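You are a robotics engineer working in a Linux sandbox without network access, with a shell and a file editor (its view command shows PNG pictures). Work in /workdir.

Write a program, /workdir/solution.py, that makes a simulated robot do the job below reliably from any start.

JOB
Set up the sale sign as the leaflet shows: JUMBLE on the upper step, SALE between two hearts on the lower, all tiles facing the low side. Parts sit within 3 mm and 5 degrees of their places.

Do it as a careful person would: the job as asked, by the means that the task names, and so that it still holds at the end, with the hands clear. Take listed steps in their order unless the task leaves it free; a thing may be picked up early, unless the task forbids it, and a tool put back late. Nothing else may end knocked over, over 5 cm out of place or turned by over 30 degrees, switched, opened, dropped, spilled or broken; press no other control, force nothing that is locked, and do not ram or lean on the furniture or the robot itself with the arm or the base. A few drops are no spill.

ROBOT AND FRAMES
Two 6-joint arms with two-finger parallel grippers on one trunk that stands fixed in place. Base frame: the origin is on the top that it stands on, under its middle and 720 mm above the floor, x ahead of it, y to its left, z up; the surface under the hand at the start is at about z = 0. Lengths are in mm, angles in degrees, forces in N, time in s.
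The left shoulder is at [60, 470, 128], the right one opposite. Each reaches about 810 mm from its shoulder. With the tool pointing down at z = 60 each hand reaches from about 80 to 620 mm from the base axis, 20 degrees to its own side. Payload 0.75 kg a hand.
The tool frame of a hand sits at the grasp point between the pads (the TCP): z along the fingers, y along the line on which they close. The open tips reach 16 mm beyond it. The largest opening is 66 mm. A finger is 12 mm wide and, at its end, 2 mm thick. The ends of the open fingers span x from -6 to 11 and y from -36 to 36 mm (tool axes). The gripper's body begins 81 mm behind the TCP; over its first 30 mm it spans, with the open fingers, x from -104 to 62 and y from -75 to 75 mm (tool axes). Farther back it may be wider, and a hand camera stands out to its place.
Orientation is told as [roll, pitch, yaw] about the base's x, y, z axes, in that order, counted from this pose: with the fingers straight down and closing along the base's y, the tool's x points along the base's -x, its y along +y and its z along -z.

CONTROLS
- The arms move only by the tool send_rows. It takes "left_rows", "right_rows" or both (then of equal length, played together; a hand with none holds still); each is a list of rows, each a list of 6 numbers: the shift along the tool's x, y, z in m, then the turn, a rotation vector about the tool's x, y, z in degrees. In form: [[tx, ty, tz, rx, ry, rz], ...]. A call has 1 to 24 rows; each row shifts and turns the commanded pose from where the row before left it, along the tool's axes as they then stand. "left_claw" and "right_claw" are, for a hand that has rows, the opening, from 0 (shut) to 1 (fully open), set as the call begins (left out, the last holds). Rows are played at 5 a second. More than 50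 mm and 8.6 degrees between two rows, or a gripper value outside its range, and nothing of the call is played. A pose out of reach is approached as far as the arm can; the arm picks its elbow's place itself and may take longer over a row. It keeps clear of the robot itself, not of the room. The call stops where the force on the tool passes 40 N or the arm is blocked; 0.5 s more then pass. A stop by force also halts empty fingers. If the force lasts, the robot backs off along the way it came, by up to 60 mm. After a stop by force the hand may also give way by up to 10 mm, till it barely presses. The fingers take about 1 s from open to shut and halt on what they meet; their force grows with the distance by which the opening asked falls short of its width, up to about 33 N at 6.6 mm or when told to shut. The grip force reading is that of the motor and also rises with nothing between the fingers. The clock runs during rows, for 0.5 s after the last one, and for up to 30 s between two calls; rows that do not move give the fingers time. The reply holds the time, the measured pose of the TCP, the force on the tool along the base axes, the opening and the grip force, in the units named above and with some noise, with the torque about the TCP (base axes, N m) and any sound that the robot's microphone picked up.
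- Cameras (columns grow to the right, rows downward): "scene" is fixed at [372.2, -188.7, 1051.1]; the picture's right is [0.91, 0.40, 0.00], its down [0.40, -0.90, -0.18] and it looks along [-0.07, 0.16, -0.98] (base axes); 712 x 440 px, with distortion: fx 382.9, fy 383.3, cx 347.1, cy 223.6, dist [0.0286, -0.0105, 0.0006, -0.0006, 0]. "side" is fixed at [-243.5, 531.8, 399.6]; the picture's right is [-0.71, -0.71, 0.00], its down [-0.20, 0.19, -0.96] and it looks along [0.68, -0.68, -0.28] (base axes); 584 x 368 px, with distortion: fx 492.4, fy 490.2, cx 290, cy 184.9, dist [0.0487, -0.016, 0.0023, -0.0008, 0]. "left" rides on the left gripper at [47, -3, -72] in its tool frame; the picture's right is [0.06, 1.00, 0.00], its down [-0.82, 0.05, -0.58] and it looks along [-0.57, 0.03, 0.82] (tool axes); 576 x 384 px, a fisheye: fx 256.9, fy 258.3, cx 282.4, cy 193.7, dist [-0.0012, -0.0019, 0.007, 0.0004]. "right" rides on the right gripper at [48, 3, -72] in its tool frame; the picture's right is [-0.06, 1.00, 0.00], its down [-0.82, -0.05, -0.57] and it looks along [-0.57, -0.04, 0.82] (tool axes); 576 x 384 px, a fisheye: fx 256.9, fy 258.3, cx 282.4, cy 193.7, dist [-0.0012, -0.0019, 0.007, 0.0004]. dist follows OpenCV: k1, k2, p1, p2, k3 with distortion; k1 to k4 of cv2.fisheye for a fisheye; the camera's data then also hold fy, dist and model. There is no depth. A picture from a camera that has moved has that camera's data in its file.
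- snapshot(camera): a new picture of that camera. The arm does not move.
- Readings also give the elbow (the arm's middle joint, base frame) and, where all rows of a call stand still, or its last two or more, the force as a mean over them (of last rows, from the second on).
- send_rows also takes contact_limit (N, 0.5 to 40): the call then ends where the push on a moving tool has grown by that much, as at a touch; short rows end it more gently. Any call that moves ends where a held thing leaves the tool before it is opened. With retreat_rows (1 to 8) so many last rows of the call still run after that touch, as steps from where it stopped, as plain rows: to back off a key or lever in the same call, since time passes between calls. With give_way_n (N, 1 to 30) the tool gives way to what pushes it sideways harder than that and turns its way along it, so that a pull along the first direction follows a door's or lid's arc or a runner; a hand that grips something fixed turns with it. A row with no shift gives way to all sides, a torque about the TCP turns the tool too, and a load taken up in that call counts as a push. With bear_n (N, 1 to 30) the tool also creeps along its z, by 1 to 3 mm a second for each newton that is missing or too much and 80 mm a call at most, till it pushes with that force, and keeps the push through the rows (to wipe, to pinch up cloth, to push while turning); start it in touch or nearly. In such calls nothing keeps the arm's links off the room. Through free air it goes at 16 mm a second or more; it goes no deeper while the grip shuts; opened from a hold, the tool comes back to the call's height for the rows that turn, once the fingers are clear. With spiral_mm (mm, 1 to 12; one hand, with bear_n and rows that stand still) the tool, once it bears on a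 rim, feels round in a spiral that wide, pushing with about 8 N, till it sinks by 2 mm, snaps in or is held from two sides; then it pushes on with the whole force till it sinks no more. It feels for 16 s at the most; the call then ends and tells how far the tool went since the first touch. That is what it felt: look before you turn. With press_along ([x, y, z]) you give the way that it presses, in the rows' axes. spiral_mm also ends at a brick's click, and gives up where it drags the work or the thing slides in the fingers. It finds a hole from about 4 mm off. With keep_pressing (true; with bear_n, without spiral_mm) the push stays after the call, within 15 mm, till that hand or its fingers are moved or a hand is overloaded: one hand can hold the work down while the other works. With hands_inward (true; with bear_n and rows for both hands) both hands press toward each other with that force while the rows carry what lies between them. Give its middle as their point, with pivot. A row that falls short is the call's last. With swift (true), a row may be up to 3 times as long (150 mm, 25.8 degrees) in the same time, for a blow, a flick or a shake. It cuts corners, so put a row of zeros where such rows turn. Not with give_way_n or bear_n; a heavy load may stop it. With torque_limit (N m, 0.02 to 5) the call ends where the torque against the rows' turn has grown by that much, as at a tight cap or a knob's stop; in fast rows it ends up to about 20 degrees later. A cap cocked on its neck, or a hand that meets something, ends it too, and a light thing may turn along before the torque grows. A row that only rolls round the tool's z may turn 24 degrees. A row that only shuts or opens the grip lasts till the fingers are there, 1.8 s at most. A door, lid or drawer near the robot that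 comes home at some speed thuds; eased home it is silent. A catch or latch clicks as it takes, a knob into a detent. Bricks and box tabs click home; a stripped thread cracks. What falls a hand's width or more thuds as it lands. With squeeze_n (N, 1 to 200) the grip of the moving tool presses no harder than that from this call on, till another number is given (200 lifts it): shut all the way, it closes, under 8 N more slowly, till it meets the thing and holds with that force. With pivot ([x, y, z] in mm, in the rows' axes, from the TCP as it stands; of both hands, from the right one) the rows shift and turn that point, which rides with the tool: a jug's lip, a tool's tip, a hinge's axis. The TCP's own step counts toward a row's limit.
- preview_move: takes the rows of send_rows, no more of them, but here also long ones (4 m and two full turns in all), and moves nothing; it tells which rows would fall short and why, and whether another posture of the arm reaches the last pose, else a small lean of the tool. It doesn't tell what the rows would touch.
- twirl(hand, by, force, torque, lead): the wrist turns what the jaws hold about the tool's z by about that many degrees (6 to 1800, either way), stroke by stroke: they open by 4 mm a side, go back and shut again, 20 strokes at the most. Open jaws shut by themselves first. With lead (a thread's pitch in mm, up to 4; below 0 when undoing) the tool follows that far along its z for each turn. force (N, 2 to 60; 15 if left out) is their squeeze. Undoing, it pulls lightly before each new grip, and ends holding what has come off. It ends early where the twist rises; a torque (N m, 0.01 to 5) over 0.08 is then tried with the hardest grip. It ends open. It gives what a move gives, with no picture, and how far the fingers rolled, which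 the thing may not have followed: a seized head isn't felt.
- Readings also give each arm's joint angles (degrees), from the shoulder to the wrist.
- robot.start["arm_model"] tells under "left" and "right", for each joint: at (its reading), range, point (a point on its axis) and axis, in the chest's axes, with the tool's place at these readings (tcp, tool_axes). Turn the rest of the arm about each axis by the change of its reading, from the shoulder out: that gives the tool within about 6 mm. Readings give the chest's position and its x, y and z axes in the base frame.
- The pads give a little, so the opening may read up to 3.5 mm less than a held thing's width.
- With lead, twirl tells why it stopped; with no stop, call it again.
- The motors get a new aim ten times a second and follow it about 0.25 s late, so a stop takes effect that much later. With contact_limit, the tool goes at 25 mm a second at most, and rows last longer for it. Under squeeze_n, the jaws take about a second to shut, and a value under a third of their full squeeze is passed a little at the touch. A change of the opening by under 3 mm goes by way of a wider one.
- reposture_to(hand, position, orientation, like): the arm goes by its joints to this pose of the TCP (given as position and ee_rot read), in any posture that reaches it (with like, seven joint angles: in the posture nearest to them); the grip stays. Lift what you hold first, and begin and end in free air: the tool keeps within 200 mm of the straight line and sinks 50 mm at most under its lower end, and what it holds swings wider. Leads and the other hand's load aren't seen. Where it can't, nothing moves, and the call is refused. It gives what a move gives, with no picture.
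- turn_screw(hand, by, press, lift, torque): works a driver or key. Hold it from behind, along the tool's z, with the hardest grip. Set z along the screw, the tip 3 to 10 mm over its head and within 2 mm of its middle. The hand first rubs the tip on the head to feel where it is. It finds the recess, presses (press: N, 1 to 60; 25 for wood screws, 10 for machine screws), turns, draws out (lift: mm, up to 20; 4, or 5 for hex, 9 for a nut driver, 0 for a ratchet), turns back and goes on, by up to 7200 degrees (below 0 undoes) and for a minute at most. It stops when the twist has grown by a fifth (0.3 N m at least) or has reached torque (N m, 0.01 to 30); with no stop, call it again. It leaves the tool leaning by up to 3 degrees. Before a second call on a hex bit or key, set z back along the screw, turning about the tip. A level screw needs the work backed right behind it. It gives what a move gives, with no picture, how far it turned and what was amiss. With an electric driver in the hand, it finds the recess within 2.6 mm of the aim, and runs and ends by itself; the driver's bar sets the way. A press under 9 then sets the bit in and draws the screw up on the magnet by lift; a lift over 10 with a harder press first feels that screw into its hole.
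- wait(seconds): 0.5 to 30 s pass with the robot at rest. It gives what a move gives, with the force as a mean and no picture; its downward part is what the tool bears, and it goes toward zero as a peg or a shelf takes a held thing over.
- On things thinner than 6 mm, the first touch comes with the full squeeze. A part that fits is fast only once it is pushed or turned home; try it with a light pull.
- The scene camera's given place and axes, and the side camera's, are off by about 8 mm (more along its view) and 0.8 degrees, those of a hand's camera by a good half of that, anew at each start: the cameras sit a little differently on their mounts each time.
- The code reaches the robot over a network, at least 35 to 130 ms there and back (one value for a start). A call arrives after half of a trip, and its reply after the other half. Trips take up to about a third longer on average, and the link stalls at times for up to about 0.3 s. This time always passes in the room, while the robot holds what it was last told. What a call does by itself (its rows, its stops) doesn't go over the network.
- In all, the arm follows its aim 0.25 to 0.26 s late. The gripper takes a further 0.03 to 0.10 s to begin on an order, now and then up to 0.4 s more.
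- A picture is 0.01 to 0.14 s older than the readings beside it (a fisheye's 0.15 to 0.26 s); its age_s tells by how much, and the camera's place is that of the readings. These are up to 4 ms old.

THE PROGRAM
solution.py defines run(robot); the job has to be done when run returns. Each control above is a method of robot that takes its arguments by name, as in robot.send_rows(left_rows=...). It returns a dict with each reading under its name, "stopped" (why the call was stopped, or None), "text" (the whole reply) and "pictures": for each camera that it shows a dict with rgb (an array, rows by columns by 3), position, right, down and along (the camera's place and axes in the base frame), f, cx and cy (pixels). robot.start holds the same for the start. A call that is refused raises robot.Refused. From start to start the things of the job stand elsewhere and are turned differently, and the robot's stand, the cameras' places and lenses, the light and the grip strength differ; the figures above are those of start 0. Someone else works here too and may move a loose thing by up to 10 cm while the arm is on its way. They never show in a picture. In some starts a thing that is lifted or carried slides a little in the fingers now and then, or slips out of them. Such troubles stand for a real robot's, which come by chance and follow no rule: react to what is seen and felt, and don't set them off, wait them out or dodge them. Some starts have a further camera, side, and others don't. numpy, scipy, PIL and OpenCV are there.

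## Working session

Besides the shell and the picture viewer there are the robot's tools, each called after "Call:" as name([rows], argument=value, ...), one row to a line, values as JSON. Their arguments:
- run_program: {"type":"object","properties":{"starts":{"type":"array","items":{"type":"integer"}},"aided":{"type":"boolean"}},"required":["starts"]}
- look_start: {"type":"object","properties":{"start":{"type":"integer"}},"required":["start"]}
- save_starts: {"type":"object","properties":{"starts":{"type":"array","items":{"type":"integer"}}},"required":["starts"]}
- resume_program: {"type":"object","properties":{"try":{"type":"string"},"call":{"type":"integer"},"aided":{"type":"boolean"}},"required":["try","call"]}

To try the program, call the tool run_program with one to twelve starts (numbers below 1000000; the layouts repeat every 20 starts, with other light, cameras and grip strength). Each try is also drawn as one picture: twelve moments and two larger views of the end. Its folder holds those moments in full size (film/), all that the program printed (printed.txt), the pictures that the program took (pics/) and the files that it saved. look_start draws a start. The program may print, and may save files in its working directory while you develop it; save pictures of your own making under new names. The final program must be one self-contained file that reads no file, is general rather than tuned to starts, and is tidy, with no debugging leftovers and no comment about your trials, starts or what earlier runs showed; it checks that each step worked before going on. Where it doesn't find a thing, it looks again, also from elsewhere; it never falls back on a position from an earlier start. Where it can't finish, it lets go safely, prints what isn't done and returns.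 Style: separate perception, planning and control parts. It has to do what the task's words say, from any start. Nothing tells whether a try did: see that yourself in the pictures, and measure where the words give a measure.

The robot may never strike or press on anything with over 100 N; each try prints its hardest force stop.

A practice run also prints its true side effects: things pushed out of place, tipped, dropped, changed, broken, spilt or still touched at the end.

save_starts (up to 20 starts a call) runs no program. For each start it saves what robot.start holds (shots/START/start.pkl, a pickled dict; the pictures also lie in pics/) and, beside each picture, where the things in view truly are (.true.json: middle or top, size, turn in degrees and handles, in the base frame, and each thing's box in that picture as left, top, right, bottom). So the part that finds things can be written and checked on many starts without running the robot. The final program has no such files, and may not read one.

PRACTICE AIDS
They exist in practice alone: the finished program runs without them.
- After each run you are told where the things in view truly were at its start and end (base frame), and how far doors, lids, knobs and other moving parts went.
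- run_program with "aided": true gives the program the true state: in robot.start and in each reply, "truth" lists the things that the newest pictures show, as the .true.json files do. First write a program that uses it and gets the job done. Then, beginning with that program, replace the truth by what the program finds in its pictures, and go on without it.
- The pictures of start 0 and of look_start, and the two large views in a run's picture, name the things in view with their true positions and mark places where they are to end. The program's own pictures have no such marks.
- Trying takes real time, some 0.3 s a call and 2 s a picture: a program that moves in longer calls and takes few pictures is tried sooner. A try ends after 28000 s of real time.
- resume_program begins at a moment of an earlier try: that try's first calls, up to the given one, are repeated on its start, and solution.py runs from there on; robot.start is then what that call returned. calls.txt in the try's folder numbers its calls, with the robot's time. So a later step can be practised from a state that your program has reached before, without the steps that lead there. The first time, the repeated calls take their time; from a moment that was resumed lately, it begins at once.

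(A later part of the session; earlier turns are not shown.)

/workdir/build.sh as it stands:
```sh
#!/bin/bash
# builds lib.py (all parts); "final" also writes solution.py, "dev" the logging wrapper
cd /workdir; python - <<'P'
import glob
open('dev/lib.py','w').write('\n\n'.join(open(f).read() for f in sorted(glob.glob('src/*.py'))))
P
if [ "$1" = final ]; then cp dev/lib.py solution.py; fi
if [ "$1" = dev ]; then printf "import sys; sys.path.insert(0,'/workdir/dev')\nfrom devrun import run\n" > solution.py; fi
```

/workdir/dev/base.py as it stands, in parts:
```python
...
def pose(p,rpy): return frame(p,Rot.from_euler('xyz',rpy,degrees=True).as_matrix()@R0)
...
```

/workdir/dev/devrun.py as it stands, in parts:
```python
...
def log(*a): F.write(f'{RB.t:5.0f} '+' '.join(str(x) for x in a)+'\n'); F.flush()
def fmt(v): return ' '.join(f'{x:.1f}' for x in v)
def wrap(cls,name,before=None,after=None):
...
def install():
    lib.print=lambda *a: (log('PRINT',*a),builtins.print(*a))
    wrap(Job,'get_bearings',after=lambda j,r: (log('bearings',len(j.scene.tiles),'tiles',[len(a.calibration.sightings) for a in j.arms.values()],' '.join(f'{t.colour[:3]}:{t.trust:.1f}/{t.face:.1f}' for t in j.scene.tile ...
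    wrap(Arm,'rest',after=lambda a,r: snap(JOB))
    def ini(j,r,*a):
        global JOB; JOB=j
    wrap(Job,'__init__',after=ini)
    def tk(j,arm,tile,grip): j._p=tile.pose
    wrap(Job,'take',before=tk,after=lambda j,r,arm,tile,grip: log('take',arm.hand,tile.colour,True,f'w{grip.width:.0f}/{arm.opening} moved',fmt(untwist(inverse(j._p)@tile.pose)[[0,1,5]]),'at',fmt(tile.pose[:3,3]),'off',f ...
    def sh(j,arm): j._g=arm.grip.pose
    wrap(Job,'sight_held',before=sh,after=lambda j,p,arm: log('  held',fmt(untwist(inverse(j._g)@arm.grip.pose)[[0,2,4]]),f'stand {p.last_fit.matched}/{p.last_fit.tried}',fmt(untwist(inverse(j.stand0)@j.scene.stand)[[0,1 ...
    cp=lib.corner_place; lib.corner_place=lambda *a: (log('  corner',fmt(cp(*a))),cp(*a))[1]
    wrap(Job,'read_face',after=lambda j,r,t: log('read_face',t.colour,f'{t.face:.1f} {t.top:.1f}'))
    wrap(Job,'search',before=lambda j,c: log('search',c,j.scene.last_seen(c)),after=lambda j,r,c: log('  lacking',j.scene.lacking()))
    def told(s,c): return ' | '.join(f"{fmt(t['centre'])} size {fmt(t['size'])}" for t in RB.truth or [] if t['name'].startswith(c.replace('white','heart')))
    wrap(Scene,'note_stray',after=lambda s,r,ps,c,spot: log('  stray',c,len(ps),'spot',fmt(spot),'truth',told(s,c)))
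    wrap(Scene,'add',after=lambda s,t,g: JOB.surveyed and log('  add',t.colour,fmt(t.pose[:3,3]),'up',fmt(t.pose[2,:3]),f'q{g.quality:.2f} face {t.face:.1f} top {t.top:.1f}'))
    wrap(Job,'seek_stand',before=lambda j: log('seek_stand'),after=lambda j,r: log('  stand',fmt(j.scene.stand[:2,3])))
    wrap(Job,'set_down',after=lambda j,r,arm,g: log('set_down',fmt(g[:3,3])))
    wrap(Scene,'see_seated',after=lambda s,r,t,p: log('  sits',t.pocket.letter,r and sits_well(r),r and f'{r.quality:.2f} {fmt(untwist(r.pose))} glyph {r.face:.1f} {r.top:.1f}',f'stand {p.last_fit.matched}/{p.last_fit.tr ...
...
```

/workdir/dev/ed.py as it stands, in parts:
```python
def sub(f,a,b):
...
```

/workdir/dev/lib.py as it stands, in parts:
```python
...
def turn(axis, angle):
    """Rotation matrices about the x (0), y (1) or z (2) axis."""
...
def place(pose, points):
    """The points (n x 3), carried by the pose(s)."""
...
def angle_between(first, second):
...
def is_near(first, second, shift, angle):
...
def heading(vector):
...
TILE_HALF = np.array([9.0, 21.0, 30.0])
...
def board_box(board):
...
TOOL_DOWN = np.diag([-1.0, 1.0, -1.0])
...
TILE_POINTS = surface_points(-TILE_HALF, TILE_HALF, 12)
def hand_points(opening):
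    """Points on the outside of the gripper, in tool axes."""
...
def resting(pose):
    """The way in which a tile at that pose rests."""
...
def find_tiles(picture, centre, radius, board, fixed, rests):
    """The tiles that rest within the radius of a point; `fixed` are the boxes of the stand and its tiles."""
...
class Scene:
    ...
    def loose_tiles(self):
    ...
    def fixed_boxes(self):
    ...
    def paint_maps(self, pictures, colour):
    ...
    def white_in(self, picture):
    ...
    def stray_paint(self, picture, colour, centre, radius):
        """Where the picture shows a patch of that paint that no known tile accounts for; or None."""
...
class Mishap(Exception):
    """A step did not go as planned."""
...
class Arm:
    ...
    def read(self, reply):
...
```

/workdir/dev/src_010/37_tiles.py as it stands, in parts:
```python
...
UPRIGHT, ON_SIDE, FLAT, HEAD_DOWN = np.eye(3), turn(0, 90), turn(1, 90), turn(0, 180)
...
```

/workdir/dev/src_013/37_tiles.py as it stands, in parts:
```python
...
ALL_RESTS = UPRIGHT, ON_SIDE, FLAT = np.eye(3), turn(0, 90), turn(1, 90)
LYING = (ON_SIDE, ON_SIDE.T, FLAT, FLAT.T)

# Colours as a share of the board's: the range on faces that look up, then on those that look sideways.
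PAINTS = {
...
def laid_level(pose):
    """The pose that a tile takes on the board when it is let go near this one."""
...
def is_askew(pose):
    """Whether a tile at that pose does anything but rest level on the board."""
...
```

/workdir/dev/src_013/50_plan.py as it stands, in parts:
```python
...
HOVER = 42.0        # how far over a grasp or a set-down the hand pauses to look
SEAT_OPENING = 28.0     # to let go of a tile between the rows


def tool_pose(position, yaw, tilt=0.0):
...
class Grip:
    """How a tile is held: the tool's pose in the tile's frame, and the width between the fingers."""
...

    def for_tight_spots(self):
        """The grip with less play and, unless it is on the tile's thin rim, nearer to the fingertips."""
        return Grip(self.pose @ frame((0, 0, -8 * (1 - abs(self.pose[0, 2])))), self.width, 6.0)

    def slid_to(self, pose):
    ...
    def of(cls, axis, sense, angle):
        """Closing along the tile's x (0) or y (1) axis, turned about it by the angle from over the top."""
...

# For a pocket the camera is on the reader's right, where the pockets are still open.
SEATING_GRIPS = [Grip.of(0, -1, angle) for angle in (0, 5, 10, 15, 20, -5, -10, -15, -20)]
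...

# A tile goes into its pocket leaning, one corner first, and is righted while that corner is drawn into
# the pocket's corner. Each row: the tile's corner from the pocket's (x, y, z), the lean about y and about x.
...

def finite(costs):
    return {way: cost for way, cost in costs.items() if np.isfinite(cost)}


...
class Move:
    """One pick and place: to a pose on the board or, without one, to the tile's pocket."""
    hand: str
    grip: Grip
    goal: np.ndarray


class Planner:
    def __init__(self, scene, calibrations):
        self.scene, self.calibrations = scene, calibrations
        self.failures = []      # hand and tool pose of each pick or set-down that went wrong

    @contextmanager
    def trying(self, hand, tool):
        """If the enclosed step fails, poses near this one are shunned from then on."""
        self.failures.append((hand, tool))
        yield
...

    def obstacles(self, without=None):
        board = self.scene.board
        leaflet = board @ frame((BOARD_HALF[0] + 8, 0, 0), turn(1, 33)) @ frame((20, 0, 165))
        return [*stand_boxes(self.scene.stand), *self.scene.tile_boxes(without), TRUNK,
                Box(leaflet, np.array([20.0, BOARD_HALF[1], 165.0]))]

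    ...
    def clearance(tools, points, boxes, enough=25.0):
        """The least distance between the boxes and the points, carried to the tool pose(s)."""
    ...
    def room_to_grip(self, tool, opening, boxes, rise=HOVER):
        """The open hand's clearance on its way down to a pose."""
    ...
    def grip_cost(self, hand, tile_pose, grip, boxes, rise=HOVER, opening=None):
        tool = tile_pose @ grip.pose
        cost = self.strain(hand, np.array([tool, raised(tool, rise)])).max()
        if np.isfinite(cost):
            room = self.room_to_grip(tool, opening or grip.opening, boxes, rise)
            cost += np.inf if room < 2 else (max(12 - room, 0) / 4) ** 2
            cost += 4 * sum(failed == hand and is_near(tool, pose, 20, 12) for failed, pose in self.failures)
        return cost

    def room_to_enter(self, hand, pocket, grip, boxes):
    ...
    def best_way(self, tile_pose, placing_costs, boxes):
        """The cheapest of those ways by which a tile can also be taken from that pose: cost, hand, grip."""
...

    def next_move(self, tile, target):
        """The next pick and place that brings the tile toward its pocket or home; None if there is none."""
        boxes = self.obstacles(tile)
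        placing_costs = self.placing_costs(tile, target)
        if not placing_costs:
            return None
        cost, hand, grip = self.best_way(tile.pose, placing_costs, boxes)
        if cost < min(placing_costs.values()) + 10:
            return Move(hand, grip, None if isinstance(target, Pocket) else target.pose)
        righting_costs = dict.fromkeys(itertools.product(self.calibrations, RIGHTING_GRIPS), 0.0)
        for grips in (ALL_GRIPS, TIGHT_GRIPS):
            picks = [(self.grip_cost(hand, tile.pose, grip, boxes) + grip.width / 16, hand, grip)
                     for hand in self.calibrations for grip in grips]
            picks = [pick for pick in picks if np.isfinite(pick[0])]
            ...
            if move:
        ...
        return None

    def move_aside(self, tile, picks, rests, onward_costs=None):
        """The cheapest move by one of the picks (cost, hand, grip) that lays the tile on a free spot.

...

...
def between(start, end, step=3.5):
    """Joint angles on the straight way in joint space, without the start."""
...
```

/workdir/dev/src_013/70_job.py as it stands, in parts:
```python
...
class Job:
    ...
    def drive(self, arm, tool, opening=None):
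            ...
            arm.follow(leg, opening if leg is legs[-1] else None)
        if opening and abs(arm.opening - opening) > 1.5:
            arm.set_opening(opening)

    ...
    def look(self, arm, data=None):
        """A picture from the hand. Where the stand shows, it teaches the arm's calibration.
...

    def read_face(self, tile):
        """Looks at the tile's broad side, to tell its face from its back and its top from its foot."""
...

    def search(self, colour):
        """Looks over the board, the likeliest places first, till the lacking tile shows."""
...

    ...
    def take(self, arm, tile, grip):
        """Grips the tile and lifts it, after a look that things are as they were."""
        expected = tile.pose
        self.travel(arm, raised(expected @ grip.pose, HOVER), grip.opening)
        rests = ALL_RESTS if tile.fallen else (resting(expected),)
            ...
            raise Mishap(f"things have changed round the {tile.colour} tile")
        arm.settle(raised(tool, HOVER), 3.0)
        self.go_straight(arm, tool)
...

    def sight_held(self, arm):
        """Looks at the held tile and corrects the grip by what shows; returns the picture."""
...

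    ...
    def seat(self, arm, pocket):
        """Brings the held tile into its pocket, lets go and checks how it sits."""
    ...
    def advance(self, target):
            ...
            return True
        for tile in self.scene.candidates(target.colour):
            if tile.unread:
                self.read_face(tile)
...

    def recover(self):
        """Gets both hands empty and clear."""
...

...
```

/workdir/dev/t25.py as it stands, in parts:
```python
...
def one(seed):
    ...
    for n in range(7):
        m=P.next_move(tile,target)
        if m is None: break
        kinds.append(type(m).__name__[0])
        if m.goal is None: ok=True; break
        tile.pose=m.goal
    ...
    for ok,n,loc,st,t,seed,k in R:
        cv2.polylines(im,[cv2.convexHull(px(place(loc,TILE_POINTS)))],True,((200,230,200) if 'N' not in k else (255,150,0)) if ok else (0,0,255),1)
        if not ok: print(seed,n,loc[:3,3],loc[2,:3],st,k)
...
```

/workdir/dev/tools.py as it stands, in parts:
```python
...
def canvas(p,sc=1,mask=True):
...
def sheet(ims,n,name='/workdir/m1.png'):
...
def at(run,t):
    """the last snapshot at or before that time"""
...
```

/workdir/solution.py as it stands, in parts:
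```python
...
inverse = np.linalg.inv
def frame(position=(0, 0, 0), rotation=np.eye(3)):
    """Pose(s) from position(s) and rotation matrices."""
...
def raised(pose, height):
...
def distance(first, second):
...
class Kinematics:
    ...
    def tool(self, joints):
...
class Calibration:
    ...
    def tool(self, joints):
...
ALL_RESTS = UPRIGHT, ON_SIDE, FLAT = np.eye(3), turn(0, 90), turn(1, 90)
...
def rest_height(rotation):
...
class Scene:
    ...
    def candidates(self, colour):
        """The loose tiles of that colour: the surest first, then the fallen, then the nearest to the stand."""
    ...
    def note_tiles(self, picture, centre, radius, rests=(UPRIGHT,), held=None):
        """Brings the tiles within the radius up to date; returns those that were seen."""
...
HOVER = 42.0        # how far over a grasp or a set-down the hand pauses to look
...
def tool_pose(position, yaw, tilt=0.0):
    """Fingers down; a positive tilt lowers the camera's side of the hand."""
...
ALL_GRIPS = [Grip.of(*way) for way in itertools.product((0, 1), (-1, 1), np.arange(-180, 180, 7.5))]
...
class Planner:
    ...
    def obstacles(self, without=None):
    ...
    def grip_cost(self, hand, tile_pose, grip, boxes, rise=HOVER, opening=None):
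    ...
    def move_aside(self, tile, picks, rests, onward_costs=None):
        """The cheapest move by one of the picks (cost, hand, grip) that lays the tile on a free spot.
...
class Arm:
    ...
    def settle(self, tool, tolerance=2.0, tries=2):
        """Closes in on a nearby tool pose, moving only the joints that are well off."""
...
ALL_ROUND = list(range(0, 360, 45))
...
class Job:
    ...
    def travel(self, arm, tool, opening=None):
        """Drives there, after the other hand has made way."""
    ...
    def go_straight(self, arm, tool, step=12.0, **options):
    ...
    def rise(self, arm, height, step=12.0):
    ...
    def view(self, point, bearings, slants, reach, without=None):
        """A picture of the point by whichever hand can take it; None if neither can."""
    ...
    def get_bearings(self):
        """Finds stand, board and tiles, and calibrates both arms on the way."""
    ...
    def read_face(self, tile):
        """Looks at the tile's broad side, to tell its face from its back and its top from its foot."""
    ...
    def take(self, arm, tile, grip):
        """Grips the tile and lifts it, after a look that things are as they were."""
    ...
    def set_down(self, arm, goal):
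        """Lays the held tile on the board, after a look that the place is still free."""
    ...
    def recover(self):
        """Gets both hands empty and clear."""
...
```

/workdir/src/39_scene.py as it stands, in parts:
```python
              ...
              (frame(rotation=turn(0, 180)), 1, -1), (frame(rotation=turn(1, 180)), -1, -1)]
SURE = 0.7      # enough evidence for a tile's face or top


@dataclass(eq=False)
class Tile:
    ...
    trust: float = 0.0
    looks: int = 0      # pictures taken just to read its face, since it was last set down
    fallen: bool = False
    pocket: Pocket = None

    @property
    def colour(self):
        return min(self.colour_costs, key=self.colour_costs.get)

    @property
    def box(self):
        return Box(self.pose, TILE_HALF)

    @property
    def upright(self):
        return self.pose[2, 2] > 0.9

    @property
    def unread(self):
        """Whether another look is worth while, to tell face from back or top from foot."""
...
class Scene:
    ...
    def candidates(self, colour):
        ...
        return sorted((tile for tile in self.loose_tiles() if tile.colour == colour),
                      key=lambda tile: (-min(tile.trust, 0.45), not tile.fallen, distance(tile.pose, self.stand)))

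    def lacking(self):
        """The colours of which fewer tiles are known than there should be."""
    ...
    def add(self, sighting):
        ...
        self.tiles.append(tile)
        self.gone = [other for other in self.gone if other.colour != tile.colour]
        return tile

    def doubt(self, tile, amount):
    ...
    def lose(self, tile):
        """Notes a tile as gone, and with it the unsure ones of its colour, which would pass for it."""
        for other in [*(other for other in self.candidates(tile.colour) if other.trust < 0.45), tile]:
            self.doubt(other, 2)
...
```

```bash
cd /workdir && mv dev/faults.json dev/faults.off && ./build.sh && cat > dev/x9.py <<'E'
import sys; sys.path.insert(0,'/workdir/dev')
from tools import *
import devrun
from devrun import log,fmt
TIP=frame((3.6,0,16.9))
def main(RB):
    j=Job(RB); j.get_bearings(); sc=j.scene; P=j.planner; arm=j.arms['right']
    tile=sc.candidates('blue')[0]
    def tr():
        c=[t for t in RB.truth if t['name'].startswith('blue')]; t=min(c,key=lambda t:np.linalg.norm(t['centre']-tile.pose[:3,3])); return fmt(t['centre'])+' yaw %.0f'%t['yaw']+' size '+fmt(t['size'])
    for rests in ((FLAT,FLAT.T),(ON_SIDE,ON_SIDE.T)):
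      try:
        if rests[0] is ON_SIDE: tile=[t for t in sc.candidates('blue') if t.upright][0]
        boxes=P.obstacles(tile); picks=[(P.grip_cost('right',tile.pose,g,boxes),'right',g) for g in ALL_GRIPS]; picks=[p for p in picks if np.isfinite(p[0])]
        fs=P.free_spots; y0=-130 if rests[0] is FLAT else -30
        P.free_spots=lambda b: np.array([[sc.stand[0,3]-115,y0]])
        m=P.move_aside(tile,picks,rests); P.free_spots=fs
        j.take(arm,tile,m.grip); j.set_down(arm,m.goal); tile.fallen=True
        j.read_face(tile); log('laid',fmt(tile.pose[:3,3]),tr())
        for depth,(dx,dy),yaw,tilt in ([(1.5,(0,-60),0,0),(3,(0,60),0,0),(5,(0,-60),0,0),(3,(0,60),60,-30),(3,(-25,0),60,-30),(3,(25,-60),60,-30),(3,(0,60),0,25),(3,(0,-70),60,-30)] if rests[0] is FLAT else [(3,(0,60),0,0),(3,(-25,0),0,0),(3,(25,-60),60,-30)]):
            top=tile.pose[:3,3]+[0,0,rest_height(tile.pose)-depth]
            a=tool_pose(top,yaw,tilt)@inverse(TIP); b=frame((dx,dy,0))@a
            j.travel(arm,raised(a,HOVER),1); arm.settle(raised(a,HOVER),3.0)
            j.go_straight(arm,a,7,touching=True); z0=(arm.tool@TIP)[:3,3]-top
            j.go_straight(arm,b,8,touching=True); z1=(arm.tool@TIP)[:3,3]-top; f=RB.last['right_contact_force']
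            j.rise(arm,HOVER); want=tile.pose[:3,3]+[dx,dy,0]; old=tile.pose
            pic=j.view(want,ALL_ROUND,(15,30),220,tile); sc.tiles.remove(tile); seen=sc.note_tiles(pic,want,90,ALL_RESTS)
            tile=min([t for t in seen if t.colour=='blue'],key=lambda t:distance(t.pose,old))
            log('DRAG',depth,dx,dy,yaw,tilt,'tip',fmt(z0),'|',fmt(z1),'F',fmt(f),'want',fmt(want),'seen',fmt(tile.pose[:3,3]),'truth',tr())
      except Exception as e:
        import traceback; log(traceback.format_exc()); j.recover()
def run(robot): devrun.run(robot,main)
E
printf "import sys; sys.path.insert(0,'/workdir/dev')\nfrom x9 import run\n" > solution.py
```

```text
(no output)
```

Call:
run_program(starts=[140,141], aided=true)

```text
start 140: the program ran to its end; ended at 291 s after 168 calls; force stops 0; side effects: none; picture: runs/015_start140/film.png
truly, at the start (base frame, mm): red letter tile middle [475.0, 108.0, 42.0], turned -99.0 degrees; orange letter tile middle [345.0, -415.0, 42.0], turned -88.0 degrees; yellow letter tile middle [308.0, -314.0, 42.0], turned -68.0 degrees; green letter tile middle [430.0, 195.0, 42.0], turned -86.0 degrees; blue letter tile middle [237.0, -319.0, 42.0], turned 16.0 degrees; purple letter tile middle [220.0, 108.0, 42.0], turned -106.0 degrees; heart tile middle [260.0, 195.0, 42.0], turned -108.0 degrees; teal letter tile middle [308.0, 125.0, 42.0], turned 25.0 degrees; pink letter tile middle [430.0, -415.0, 42.0], turned -99.0 degrees; blue letter tile middle [475.0, -328.0, 42.0], turned -100.0 degrees; purple letter tile middle [390.0, 108.0, 42.0], turned -72.0 degrees; heart tile middle [357.0, 207.0, 42.0], turned 136.0 degrees; stepped sign stand middle [317.0, -110.0, 51.0], turned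 -90.0 degrees; cream job board middle [345.0, -110.0, 6.0], turned -90.0 degrees; brown letter tile middle [390.0, -328.0, 42.0], turned -78.0 degrees; grey letter tile middle [260.0, -415.0, 42.0], turned -91.0 degrees
truly, at the end (base frame, mm): red letter tile middle [475.0, 108.0, 42.0], turned -99.0 degrees; orange letter tile middle [345.0, -415.0, 42.0], turned -88.0 degrees; yellow letter tile middle [308.0, -314.0, 42.0], turned -68.0 degrees; green letter tile middle [430.0, 195.0, 42.0], turned -86.0 degrees; blue letter tile middle [206.0, -126.0, 21.0], turned -90.0 degrees; purple letter tile middle [220.0, 108.0, 42.0], turned -106.0 degrees; heart tile middle [260.0, 195.0, 42.0], turned -108.0 degrees; teal letter tile middle [308.0, 125.0, 42.0], turned 25.0 degrees; pink letter tile middle [430.0, -415.0, 42.0], turned -99.0 degrees; blue letter tile middle [175.0, 0.0, 21.0], turned -66.0 degrees; purple letter tile middle [390.0, 108.0, 42.0], turned -72.0 degrees; heart tile middle [357.0, 207.0, 42.0], turned 136.0 degrees; stepped sign stand middle [317.0, -110.0, 51.0], turned -90.0 degrees; cream job board middle [345.0, -110.0, 6.0], turned -90.0 degrees; brown letter tile middle [390.0, -328.0, 42.0], turned -78.0 degrees; grey letter tile middle [260.0, -415.0, 42.0], turned -91.0 degrees

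start 141: the program ran to its end; ended at 279 s after 167 calls; force stops 0; side effects: none; picture: runs/015_start141/film.png
truly, at the start (base frame, mm): red letter tile middle [488.0, 119.0, 42.0], turned 79.0 degrees; orange letter tile middle [345.0, -415.0, 42.0], turned -88.0 degrees; yellow letter tile middle [313.0, -345.0, 42.0], turned -178.0 degrees; green letter tile middle [430.0, 195.0, 42.0], turned -86.0 degrees; blue letter tile middle [220.0, -328.0, 42.0], turned -85.0 degrees; purple letter tile middle [220.0, 108.0, 42.0], turned -106.0 degrees; heart tile middle [260.0, 195.0, 42.0], turned -108.0 degrees; teal letter tile middle [305.0, 108.0, 42.0], turned -78.0 degrees; pink letter tile middle [430.0, -415.0, 42.0], turned -99.0 degrees; blue letter tile middle [475.0, -328.0, 42.0], turned -100.0 degrees; purple letter tile middle [371.0, 106.0, 42.0], turned -172.0 degrees; heart tile middle [345.0, 195.0, 42.0], turned -91.0 degrees; stepped sign stand middle [317.0, -110.0, 51.0], turned -90.0 degrees; cream job board middle [345.0, -110.0, 6.0], turned -90.0 degrees; brown letter tile middle [390.0, -328.0, 42.0], turned -78.0 degrees; grey letter tile middle [260.0, -415.0, 42.0], turned -91.0 degrees
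truly, at the end (base frame, mm): red letter tile middle [488.0, 119.0, 42.0], turned 79.0 degrees; orange letter tile middle [345.0, -415.0, 42.0], turned -88.0 degrees; yellow letter tile middle [313.0, -345.0, 42.0], turned -178.0 degrees; green letter tile middle [430.0, 195.0, 42.0], turned -86.0 degrees; blue letter tile middle [210.0, -172.0, 21.0], turned -91.0 degrees; purple letter tile middle [220.0, 108.0, 42.0], turned -106.0 degrees; heart tile middle [260.0, 195.0, 42.0], turned -108.0 degrees; teal letter tile middle [305.0, 108.0, 42.0], turned -78.0 degrees; pink letter tile middle [430.0, -415.0, 42.0], turned -99.0 degrees; blue letter tile middle [192.0, 41.0, 33.0], turned -133.0 degrees; purple letter tile middle [371.0, 106.0, 42.0], turned -172.0 degrees; heart tile middle [345.0, 195.0, 42.0], turned -91.0 degrees; stepped sign stand middle [317.0, -110.0, 51.0], turned -90.0 degrees; cream job board middle [345.0, -110.0, 6.0], turned -90.0 degrees; brown letter tile middle [390.0, -328.0, 42.0], turned -78.0 degrees
```

```bash
cd /workdir && cp dev/solution_013.py solution.py; for s in 140 141; do grep -v -E "held|bearings|read_face" runs/015_start$s/out.txt | sed -E 's/\.[0-9]( |$)/\1/g' | cut -c1-200; echo; done
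```

```text
   61 take right blue True w42/40 moved 0 0 0 at 235 -321 42 off -0 -0 0
   85 set_down 206 -130 21
   96 laid 206 -129 21 204 -128 21 yaw -89 size 42 18 60
  108   add blue 206 -135 21 up 1 -0 0 q0.90 face 2 top 0
  108 DRAG 1 0 -60 0 0 tip 0 -0 1 | 0 -59 1 F 4 11 -1 want 206 -189 21 seen 206 -135 21 truth 204 -134 21 yaw -89 size 42 18 60
  120   add blue 205 -75 21 up 1 0 -0 q0.94 face 2 top 0
  120 DRAG 3 0 60 0 0 tip 0 -0 2 | -0 58 2 F -3 -14 3 want 206 -75 21 seen 205 -75 21 truth 202 -75 21 yaw -89 size 42 18 60
  131   add blue 204 -130 21 up -1 0 0 q0.89 face 0 top 0
  131 DRAG 5 0 -60 0 0 tip 1 -1 5 | -0 -57 5 F 4 13 3 want 205 -135 21 seen 204 -130 21 truth 202 -129 21 yaw -89 size 42 18 60
  148   add blue 205 -72 20 up 1 -0 0 q0.95 face 2 top 0
  148 DRAG 3 0 60 60 -30 tip 0 0 5 | 0 59 5 F -5 -19 7 want 204 -70 21 seen 205 -72 20 truth 201 -72 21 yaw -89 size 42 18 60
  163   add blue 185 -70 18 up 1 -0 0 q0.92 face 2 top 0
  163 DRAG 3 -25 0 60 -30 tip 0 0 6 | -22 1 6 F 9 18 3 want 180 -72 20 seen 185 -70 18 truth 180 -71 21 yaw -89 size 42 18 60
  178   add blue 207 -124 21 up 1 -0 -0 q0.83 face 2 top 0
  178 DRAG 3 25 -60 60 -30 tip 0 -0 8 | 24 -55 9 F 4 17 6 want 210 -130 18 seen 207 -124 21 truth 205 -124 21 yaw -89 size 42 18 60
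  192   add blue 209 -66 20 up 1 0 0 q0.92 face 2 top 0
  192 DRAG 3 0 60 0 25 tip -0 0 5 | 0 59 5 F -0 -16 7 want 207 -64 21 seen 209 -66 20 truth 205 -66 21 yaw -89 size 42 18 60
  207   add blue 209 -127 21 up 1 -0 0 q0.97 face 2 top 0
  207 DRAG 3 0 -70 60 -30 tip 0 -0 6 | 1 -67 6 F 6 17 3 want 209 -136 20 seen 209 -127 21 truth 206 -126 21 yaw -90 size 42 18 60
  219 take right blue True w18/16 moved -2 -0 0 at 473 -335 42 off -1 -0 -0
  244 set_down 206 -30 33
  258 laid 205 -30 32 201 -29 33 yaw -133 size 42 18 60
  277   add blue 202 -2 20 up 1 0 0 q0.98 face 2 top 0
  277 DRAG 3 0 60 0 0 tip -2 1 4 | -1 58 -1 F -4 -19 -2 want 205 29 32 seen 202 -2 20 truth 197 -1 21 yaw -66 size 42 18 60
  288   add blue 180 -0 20 up 1 -0 0 q0.88 face 2 top 0
  288 DRAG 3 -25 0 0 0 tip 0 -0 3 | -23 0 3 F 6 16 1 want 177 -2 20 seen 180 -0 20 truth 175 0 21 yaw -66 size 42 18 60
  288 Traceback (most recent call last):
  File "/workdir/dev/x9.py", line 23, in main
    j.travel(arm,raised(a,HOVER),1); arm.settle(raised(a,HOVER),3.0)
    ~~~~~~~~^^^^^^^^^^^^^^^^^^^^^^^
  File "/workdir/dev/lib.py", line 1927, in travel
    self.drive(arm, tool, opening)
    ~~~~~~~~~~^^^^^^^^^^^^^^^^^^^^
  File "/workdir/dev/lib.py", line 1916, in drive
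    raise Mishap(f"no clear way for the {arm.hand} hand")
lib.Mishap: no clear way for the right hand


   58 take right blue True w42/41 moved -0 -0 -0 at 234 -337 41 off -0 -0 -0
   75 set_down 207 -130 21
   82 laid 209 -130 18 203 -120 21 yaw -90 size 42 18 60
   93   add blue 208 -187 20 up 1 0 0 q0.88 face 2 top 0
   93 DRAG 1 0 -60 0 0 tip 1 -0 4 | 0 -57 4 F 5 12 2 want 209 -190 18 seen 208 -187 20 truth 200 -177 21 yaw -90 size 42 18 60
  104   add blue 209 -126 20 up 1 0 -0 q0.95 face 2 top 0
  104 DRAG 3 0 60 0 0 tip 0 0 4 | 1 60 4 F -3 -14 6 want 208 -127 20 seen 209 -126 20 truth 204 -117 21 yaw -90 size 42 18 60
  115   add blue 210 -182 20 up 1 -0 -0 q0.92 face 2 top 0
  115 DRAG 5 0 -60 0 0 tip 0 0 6 | 1 -53 6 F 5 13 5 want 209 -186 20 seen 210 -182 20 truth 203 -172 21 yaw -90 size 42 18 60
  131   add blue 212 -121 19 up 1 -0 -0 q0.94 face 2 top 0
  131 DRAG 3 0 60 60 -30 tip 0 0 6 | 1 59 6 F -6 -17 9 want 210 -122 20 seen 212 -121 19 truth 206 -112 21 yaw -90 size 42 18 60
  145   add blue 192 -119 15 up 1 -0 0 q0.77 face 2 top 0
  145 DRAG 3 -25 0 60 -30 tip 0 1 7 | -19 1 7 F 10 15 4 want 187 -121 19 seen 192 -119 15 truth 185 -111 21 yaw -90 size 42 18 60
  160   add blue 214 -175 18 up -1 0 0 q0.84 face 0 top 0
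  160 DRAG 3 25 -60 60 -30 tip 1 1 11 | 23 -52 11 F 5 18 9 want 217 -179 15 seen 214 -175 18 truth 206 -166 21 yaw -91 size 42 18 60
  174   add blue 218 -115 19 up 1 0 -0 q0.99 face 2 top 0
  174 DRAG 3 0 60 0 25 tip 0 2 7 | 3 60 7 F -1 -17 13 want 214 -115 18 seen 218 -115 19 truth 213 -106 21 yaw -91 size 42 18 60
  190   add blue 218 -180 18 up 1 -0 0 q0.85 face 2 top 0
  190 DRAG 3 0 -70 60 -30 tip 0 0 7 | 1 -65 8 F 6 14 5 want 218 -185 19 seen 218 -180 18 truth 210 -172 21 yaw -91 size 42 18 60
  200 take right blue True w18/16 moved -1 -0 -0 at 489 -327 42 off -1 -1 -0
  217 set_down 208 -30 33
  230 laid 206 -31 33 206 -20 33 yaw -133 size 42 18 60
  257   add blue 206 30 34 up -0 1 0 q0.81 face 0 top 0
  257   add white 162 41 33 up 0 1 -0 q0.77 face 0 top 0
  257 DRAG 3 0 60 0 0 tip -0 -0 2 | -0 60 3 F -6 -20 0 want 206 29 33 seen 206 30 34 truth 209 40 33 yaw -133 size 42 18 60
  276   add blue 191 30 32 up 0 -1 0 q0.99 face 0 top 0
  276 DRAG 3 -25 0 0 0 tip -0 -0 1 | -25 -0 1 F 5 19 0 want 181 30 34 seen 191 30 32 truth 192 41 33 yaw -133 size 42 18 60
  276 Traceback (most recent call last):
  File "/workdir/dev/x9.py", line 23, in main
    j.travel(arm,raised(a,HOVER),1); arm.settle(raised(a,HOVER),3.0)
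    ~~~~~~~~^^^^^^^^^^^^^^^^^^^^^^^
  File "/workdir/dev/lib.py", line 1927, in travel
    self.drive(arm, tool, opening)
    ~~~~~~~~~~^^^^^^^^^^^^^^^^^^^^
  File "/workdir/dev/lib.py", line 1916, in drive
    raise Mishap(f"no clear way for the {arm.hand} hand")
lib.Mishap: no clear way for the right hand
```

```bash
cd /workdir
PYTHONPATH=dev python - <<'E'
from ed import *
f='src/50_plan.py'
sub(f,'''SEAT_OPENING = 28.0     # to let go of a tile between the rows
''','''SEAT_OPENING = 28.0     # to let go of a tile between the rows
DRAG_PRESS = 4.0        # how far below its top the fingertips aim, to slide a tile
''')
sub(f,'''    def for_tight_spots(self):
        """The grip with less play and, unless it is on the tile's thin rim, nearer to the fingertips."""
        return Grip(self.pose @ frame((0, 0, -8 * (1 - abs(self.pose[0, 2])))), self.width, 6.0)
''','''    def for_tight_spots(self, play):
        """The grip with less play and, unless it is on the tile's thin rim, nearer to the fingertips."""
        return Grip(self.pose @ frame((0, 0, -8 * (1 - abs(self.pose[0, 2])))), self.width, play)
''')
between(f,'''# For a pocket the camera is on''','''# A tile goes into its pocket''','''def grips_at(angles):
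    return [Grip.of(*way) for way in itertools.product((0, 1), (-1, 1), angles)]


# For a pocket the camera is on the reader's right, where the pockets are still open.
SEATING_GRIPS = [Grip.of(0, -1, angle) for angle in (0, 5, 10, 15, 20, -5, -10, -15, -20)]
STANDING_GRIPS = grips_at((-15, 0, 15))
RIGHTING_GRIPS = grips_at((-45, 45))        # to stand up a tile that lies
TIPPING_GRIPS = grips_at((-135, 135))       # to lay down a tile that stands on its head
ALL_GRIPS = grips_at(np.arange(-180, 180, 7.5))
TIGHT_GRIPS = [[grip.for_tight_spots(play) for grip in ALL_GRIPS] for play in (6.0, 4.0)]

# The shut hand, leaning and turned every way, with its fingertips on the origin.
DRAG_TOOLS = np.array([frame(rotation=turn(2, bearing) @ turn(1, lean) @ turn(2, spin) @ TOOL_DOWN)
                       for lean in (0, 15, 25, 35, 45) for bearing in range(0, 360 if lean else 1, 30)
                       for spin in range(0, 360, 30)]) @ frame((-3.6, 0, -16.5))
DRAG_SHIFTS = [turn(2, bearing) @ [length, 0, 0]
               for length in (30, 50, 75, 100, 130, 170, 220, 280) for bearing in range(0, 360, 15)]


''')
sub(f,'''    goal: np.ndarray


class Planner:''','''    goal: np.ndarray


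@dataclass
class Drag:
    """One slide of a tile under the shut fingertips, from that tool pose on and by that shift."""
    hand: str
    tool: np.ndarray
    shift: np.ndarray


class Planner:''')
sub(f,'''            cost += 4 * sum(failed == hand and is_near(tool, pose, 20, 12) for failed, pose in self.failures)
        return cost
''','''            cost += self.ill_fame(hand, tool)
        return cost
''')
sub(f,'''    def obstacles(self, without=None):''','''    def ill_fame(self, hand, tool):
        failed = sum(other == hand and is_near(tool, pose, 20, 12) for other, pose in self.failures)
        return 4 * failed if failed < 3 else np.inf

    def obstacles(self, without=None):''')
between(f,'''    def next_move(self, tile, target):''','''    def move_aside(''','''    def picks(self, tile_pose, grips, boxes):
        """The ways in which a tile can be taken from that pose by one of the grips: cost, hand, grip."""
        picks = [(self.grip_cost(hand, tile_pose, grip, boxes) + grip.width / 16, hand, grip)
                 for hand in self.calibrations for grip in grips]
        return [pick for pick in picks if np.isfinite(pick[0])]

    def next_move(self, tile, target):
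        """The next pick and place that brings the tile toward its pocket or home; None if there is none."""
        boxes = self.obstacles(tile)
        placing_costs = self.placing_costs(tile, target)
        if not placing_costs:
            return None
        cost, hand, grip = self.best_way(tile.pose, placing_costs, boxes)
        if cost < min(placing_costs.values()) + 10:
            return Move(hand, grip, None if isinstance(target, Pocket) else target.pose)
        righting_costs, tipping_costs = (dict.fromkeys(itertools.product(self.calibrations, grips), 0.0)
                                         for grips in (RIGHTING_GRIPS, TIPPING_GRIPS))
        for grips in (ALL_GRIPS, *TIGHT_GRIPS):
            picks = self.picks(tile.pose, grips, boxes)
            for rests, onward_costs in (([UPRIGHT], placing_costs), ([UPRIGHT], None), (LYING, righting_costs),
                                        ([ON_HEAD], tipping_costs)):
                move = self.move_aside(tile, picks, rests, onward_costs)
                if move:
                    return move
        return None

    def presses(self, tile, boxes):
        """The ways to bear on the middle of the tile's upper face with the shut fingers: cost, hand, tool pose."""
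        axis = np.abs(tile.pose[2, :3]).argmax()
        pose = tile.pose if is_askew(tile.pose) else laid_level(tile.pose)
        top = pose[:3, 3] + pose[:3, axis] * TILE_HALF[axis] * np.sign(pose[2, axis])
        tools = frame(top - [0, 0, DRAG_PRESS]) @ DRAG_TOOLS
        presses = []
        for hand in self.calibrations:
            strains = np.maximum(self.strain(hand, tools), self.strain(hand, raised(tools, HOVER)))
            for strain, tool in zip(strains[np.isfinite(strains)], tools[np.isfinite(strains)]):
                room = self.room_to_grip(tool, 0, boxes)
                presses.append((strain + crampedness(room) + self.ill_fame(hand, tool), hand, tool))
        return sorted((press for press in presses if np.isfinite(press[0])), key=lambda press: press[0])

    def next_drag(self, tile):
        """The shortest slide to a place where the fingers get round the tile easily; None if there is none."""
        boxes, board = self.obstacles(tile), board_box(self.scene.board)
        presses, squeeze = self.presses(tile, boxes), min(self.clearance(tile.pose, TILE_POINTS, boxes), 3)
        for shift in DRAG_SHIFTS if presses else ():
            way, goal = frame(np.linspace(0, 1, 12)[1:, None] * shift), laid_level(frame(shift) @ tile.pose)
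            on_board = board.clearance(place(goal, TILE_POINTS) * [1, 1, 0]).max() < 1
            if not on_board or self.clearance(way @ tile.pose, TILE_POINTS, boxes) < squeeze - 0.5:
                continue
            if sum(cost < 9 for cost, _, _ in self.picks(goal, ALL_GRIPS[::2], boxes)) < 2:
                continue
            for _, hand, tool in presses:
                tools = np.array([*(way @ tool), raised(way[-1] @ tool, HOVER)])
                if np.isfinite(self.strain(hand, tools)).all() and self.clearance(tools, hand_points(0), boxes) > 3:
                    return Drag(hand, tool, shift)
        return None

''')
sub(f,'''            cost += np.inf if room < 2 else (max(12 - room, 0) / 4) ** 2
            cost += self.ill_fame(hand, tool)
''','''            cost += crampedness(room) + self.ill_fame(hand, tool)
''')
sub(f,'''def finite(costs):''','''def crampedness(room):
    return np.inf if room < 2 else (max(12 - room, 0) / 4) ** 2


def finite(costs):''')
sub('src/37_tiles.py','''LYING = (ON_SIDE, ON_SIDE.T, FLAT, FLAT.T)
''','''LYING = (ON_SIDE, ON_SIDE.T, FLAT, FLAT.T)
ON_HEAD = turn(0, 180)
''')
s=open('dev/t25.py').read()
s=s.replace("m=P.next_move(tile,target)\n","m=P.next_move(tile,target) or P.next_drag(tile)\n").replace("        if m.goal is None: ok","        if isinstance(m,Drag): tile.pose=laid_level(frame(m.shift)@tile.pose); continue\n        if m.goal is None: ok").replace("'N' not in k","'D' not in k")
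open('dev/t25.py','w').write(s)
E
./build.sh; cd dev; time OMP_NUM_THREADS=1 python t25.py 240 2
```

```text
ok 0.9916666666666667 moves [ 14  84 113  27] time 1.0079111407200496 5.01577353477478
74 0 [ 91.96 121.33  21.  ] [1. 0. 0.] [ 369.86 -108.12] 
140 0 [ 101.97 -204.28   33.  ] [ 0. -1.  0.] [ 369.86 -108.12] 
real	2m2.167s
user	4m1.541s
sys	0m0.345s
```

```bash
cd /workdir && PYTHONPATH=dev python - <<'E'
from ed import *
f='src/50_plan.py'
between(f,'''    def next_drag(self, tile):''','''            for _, hand, tool in presses:''','''    def is_handy(self, tile_pose, boxes):
        """Whether the fingers get round a tile at that pose easily."""
        return sum(cost < 9 for cost, _, _ in self.picks(tile_pose, ALL_GRIPS[::2], boxes)) > 1

    def next_drag(self, tile):
        """The shortest slide that makes the tile handy; None if there is none, or no need."""
        boxes, board = self.obstacles(tile), board_box(self.scene.board)
        presses = [] if self.is_handy(tile.pose, boxes) else self.presses(tile, boxes)
        room = min(self.clearance(tile.pose, TILE_POINTS, boxes), 3) - 0.5
        for shift in DRAG_SHIFTS if presses else ():
            way, goal = frame(np.linspace(0, 1, 12)[1:, None] * shift), laid_level(frame(shift) @ tile.pose)
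            on_board = board.clearance(place(goal, TILE_POINTS) * [1, 1, 0]).max() < 1
            if not (on_board and self.clearance(way @ tile.pose, TILE_POINTS, boxes) > room
                    and self.is_handy(goal, boxes)):
                continue
''')
f='src/39_scene.py'
sub(f,'''SURE = 0.7      # enough evidence for a tile's face or top
''','''SURE = 0.7      # enough evidence for a tile's face or top
TRUSTED = 0.35      # enough evidence that a tile is there at all
''')
sub(f,'''    looks: int = 0      # pictures taken just to read its face, since it was last set down
''','''    looks: int = 0      # pictures taken just to study it, since it was last moved
''')
sub(f,'''    @property
    def unread(self):
        """Whether another look is worth while, to tell face from back or top from foot."""
        return self.looks < 3 and (self.face < SURE or (self.top < SURE and self.pose[2, 0] < 0.5))
''','''    @property
    def rests(self):
        """The ways of resting to look for, where this tile is."""
        return ALL_RESTS if self.fallen else (resting(self.pose),)

    @property
    def studied(self):
        return self.looks >= 3

    @property
    def unread(self):
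        """Whether another look is worth while, to tell face from back or top from foot."""
        return not self.studied and (self.face < SURE or (self.top < SURE and self.pose[2, 0] < 0.5))
''')
sub(f,'''(-min(tile.trust, 0.45), not tile.fallen, distance(tile.pose, self.stand)))''','''(-min(tile.trust, TRUSTED), not tile.fallen, distance(tile.pose, self.stand)))''')
sub(f,'''if other.trust < 0.45), tile]''','''if other.trust < TRUSTED), tile]''')
sub(f,'''        self.gone = [other for other in self.gone if other.colour != tile.colour]
''','''        missed = sorted((other for other in self.gone if other.colour == tile.colour),
                        key=lambda other: distance(other.pose, tile.pose))
        for other in missed[:1] if tile.colour in self.lacking() else missed:
            self.gone.remove(other)
''')
f='src/70_job.py'
sub(f,'''        if opening and abs(arm.opening - opening) > 1.5:''','''        if opening is not None and abs(arm.opening - opening) > 1.5:''')
between(f,'''    def read_face(self, tile):''','''    def search(self, colour):''','''    def study(self, tile):
        """Looks at the tile's broad side, from elsewhere each time: how it lies, and where face and top are."""
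        normal = tile.pose[:3, 0]
        if abs(normal[2]) > 0.7:
            bearings, slants = np.roll(ALL_ROUND, -3 * tile.looks)[:8 if tile.looks == 0 else 4], (15, 30)
        else:
            offsets = np.roll([0, 25, -25, 45, -45], -2 * tile.looks)
            sides = (0,) if tile.face > SURE else (0, 180)
            bearings, slants = [heading(normal) + side + offset for offset in offsets for side in sides], (45, 32)
        tile.looks += 1
        picture = self.view(tile.pose[:3, 3], bearings, slants, 190, tile)
        if picture is not None:
            self.scene.note_tiles(picture, tile.pose[:3, 3], 130, tile.rests)

    def confirm(self, arm, tile):
        """Makes sure, from where the hand is, that the tile lies as it is thought to."""
        expected = tile.pose
        if tile not in self.scene.note_tiles(self.look(arm), expected[:3, 3], 110, tile.rests):
            self.scene.doubt(tile, 0.7)
            raise Mishap(f"the {tile.colour} tile doesn't show where it was")
        if self.stand_in_doubt or angle_between(tile.pose, expected) > 20:
            raise Mishap(f"things have changed round the {tile.colour} tile")

''')
between(f,'''        expected = tile.pose
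        self.travel(arm, raised(expected @ grip.pose''','''        arm.settle(raised(tool, HOVER), 3.0)''','''        self.travel(arm, raised(tile.pose @ grip.pose, HOVER), grip.opening)
        self.confirm(arm, tile)
        tool = tile.pose @ grip.pose
        if self.planner.room_to_grip(tool, grip.opening, self.planner.obstacles(tile)) < 0:
            raise Mishap(f"there is no room round the {tile.colour} tile")
''')
sub(f,'''    def sight_held(self, arm):''','''    def drag(self, arm, tile, tool, shift):
        """Slides a tile that the fingers can't get round, by bearing on it with the shut fingertips."""
        self.travel(arm, raised(tool, HOVER), 0)
        self.confirm(arm, tile)
        arm.settle(raised(tool, HOVER), 3.0)
        self.go_straight(arm, tool, 7, touching=True)
        self.go_straight(arm, frame(shift) @ tool, 8, touching=True)
        tile.pose, tile.precision, tile.looks, tile.fallen = laid_level(frame(shift) @ tile.pose), 0.0, 0, True
        self.rise(arm, HOVER)
        self.confirm(arm, tile)

    def sight_held(self, arm):''')
between(f,'''        for tile in self.scene.candidates(target.colour):
            if tile.unread:''','''    def recover(self):''','''        return any(self.bring_on(tile, target) for tile in self.scene.candidates(target.colour))

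    def bring_on(self, tile, target):
        """One step with that tile toward the target: a pick and place, a look or a slide; False if there is none."""
        move = None if tile.unread else self.planner.next_move(tile, target)
        if move:
            arm = self.arms[move.hand]
            with self.planner.trying(arm.hand, tile.pose @ move.grip.pose):
                self.take(arm, tile, move.grip)
            if move.goal is None:
                self.seat(arm, target)
            else:
                self.set_down(arm, move.goal)
        elif not tile.studied:
            self.study(tile)
        else:
            drag = self.planner.next_drag(tile)
            if drag is None:
                return False
            with self.planner.trying(drag.hand, drag.tool):
                self.drag(self.arms[drag.hand], tile, drag.tool, drag.shift)
        return True

''')
sub('dev/devrun.py',"wrap(Job,'read_face',after=lambda j,r,t: log('read_face',t.colour,f'{t.face:.1f} {t.top:.1f}'))","""wrap(Job,'study',after=lambda j,r,t: log('study',t.colour,f'{t.face:.1f} {t.top:.1f} trust {t.trust:.1f}',fmt(t.pose[:3,3])))
    wrap(Job,'drag',before=lambda j,arm,t,tool,sh: log('drag',arm.hand,t.colour,fmt(t.pose[:3,3]),'by',fmt(sh),'z',fmt(tool[:3,2]*100)),after=lambda j,r,arm,t,tool,sh: log('  dragged to',fmt(t.pose[:3,3]),'truth',told(0,t.colour)))""")
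E
./build.sh; python dev/unused.py; cd dev; python v.py 014_start143:828,835,845,857
```

```text
(no output)
```

View /workdir/m1.png

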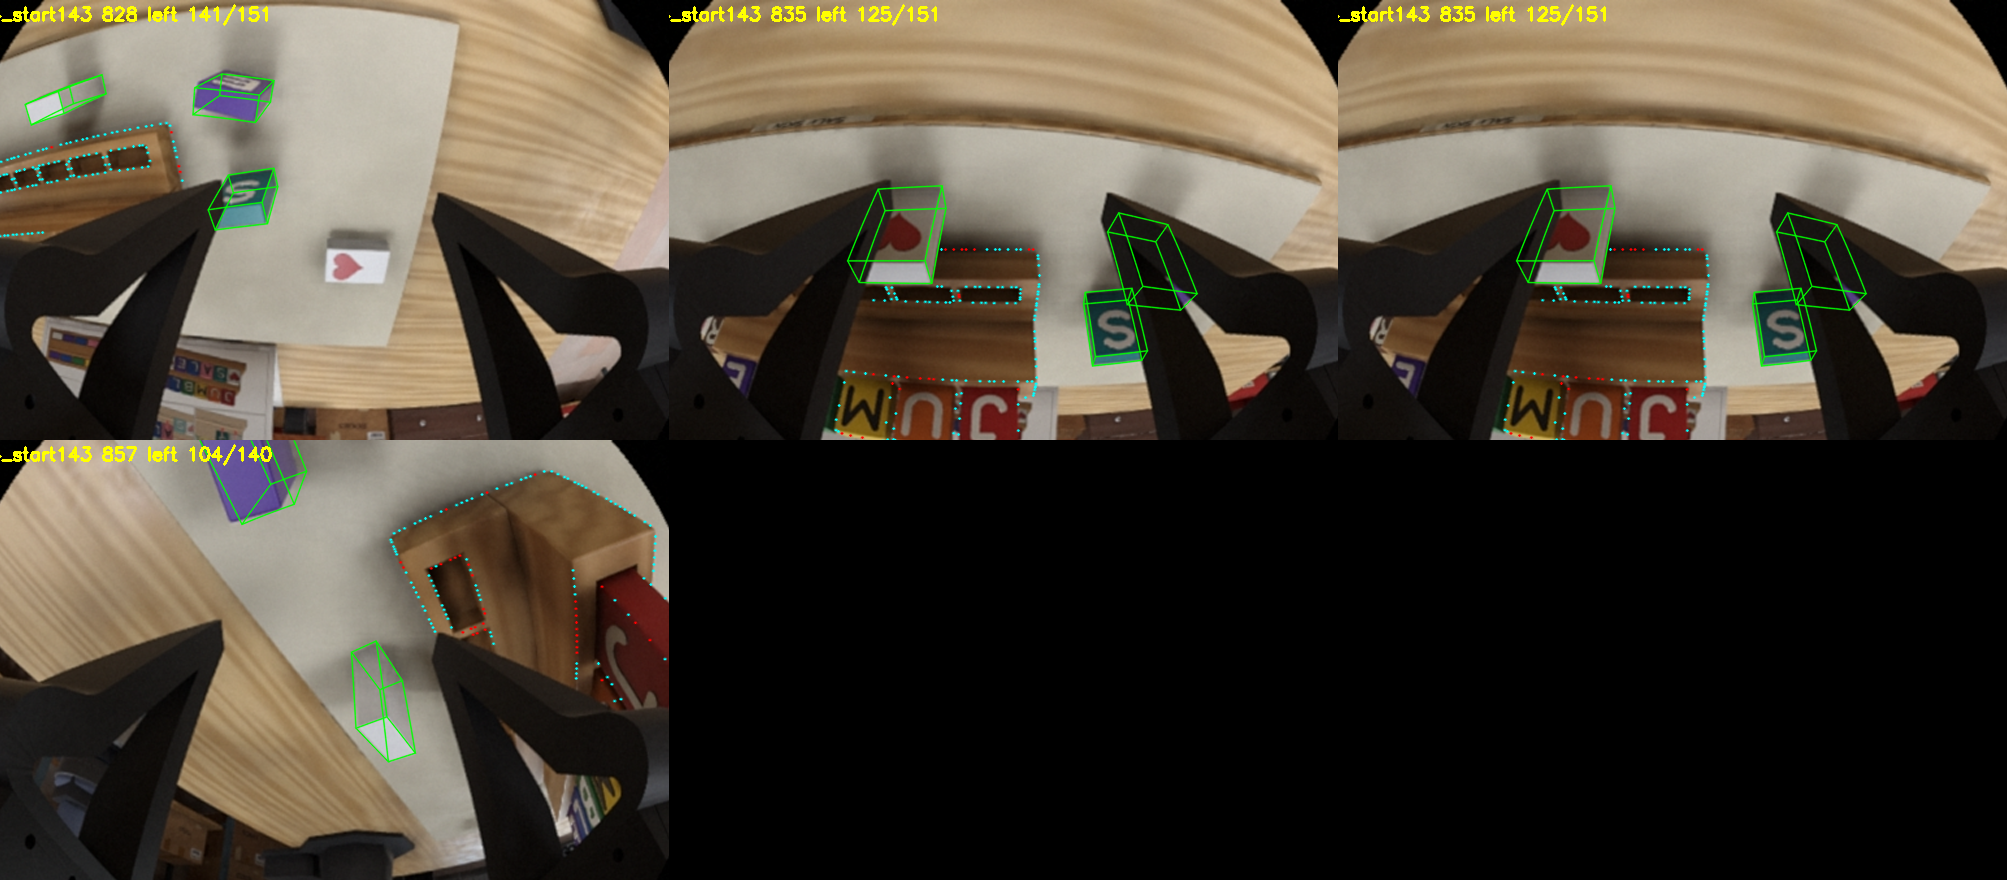

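```bash
cd /workdir/dev && cat > t27.py <<'E'
from tools import *
import lib
n,tt,j,arm,d,tr=at('014_start143',828); p=j.look(arm,d); sc=j.scene
st=lib.sight_tile
def st2(*a,**k):
    r=st(*a,**k)
    if r: print('  ',r.colour,r.pose[:3,3],r.pose[2,:3],round(r.quality,2))
    return r
lib.sight_tile=st2
print([(t.colour,round(t.trust,2),t.pose[:3,3].round()) for t in sc.loose_tiles()])
c=place(sc.board,np.array([[0,140,32.]]))[0]; c2=place(sc.board,np.array([[0,280,32.]]))[0]; print(c,c2)
for cc in (c,c2):
    print('stray',sc.stray_paint(p,'white',cc,170))
for s in find_tiles(p,c2,170,sc.board,sc.fixed_boxes(),ALL_RESTS): print('found',s.colour,s.pose[:3,3],s.quality)
t=sc.candidates('teal')[0]; print(st(p,t.pose,sc.white_in(p),sc.fixed_boxes(),'teal').quality)
m=sc.paint_maps([p],'white')[0]; sheet([canvas(p,1.3,False),cv2.resize(np.repeat(((m+1)*127).astype(np.uint8)[...,None],3,2),None,fx=1.3,fy=1.3)],2)
E
python t27.py
```

```text
[('teal', 1.0, array([354., 112.,  42.])), ('purple', 1.0, array([271., 109.,  42.])), ('grey', 1.0, array([ 314., -414.,   42.])), ('pink', 0.71, array([ 471., -413.,   42.])), ('blue', 0.59, array([ 530., -325.,   42.])), ('brown', 0.46, array([ 444., -325.,   42.])), ('white', 0.74, array([260., -46.,  42.]))]
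[398.13  32.01  32.  ] [396.96 172.01  32.  ]
stray [235.13   2.01   9.  ]
stray [233.96   2.01   9.  ]
   purple [269.49 109.19  42.05] [-0.  0.  1.] 0.87
   grey [258.9  108.82  33.07] [-0.  1.  0.] 0.56
   white [432.91 211.83  19.24] [-1.  0.  0.] 0.96
found white [432.91 211.83  19.24] 0.9615384615384616
found purple [269.49 109.19  42.05] 0.8658536585365854
0.9324324324324325
```

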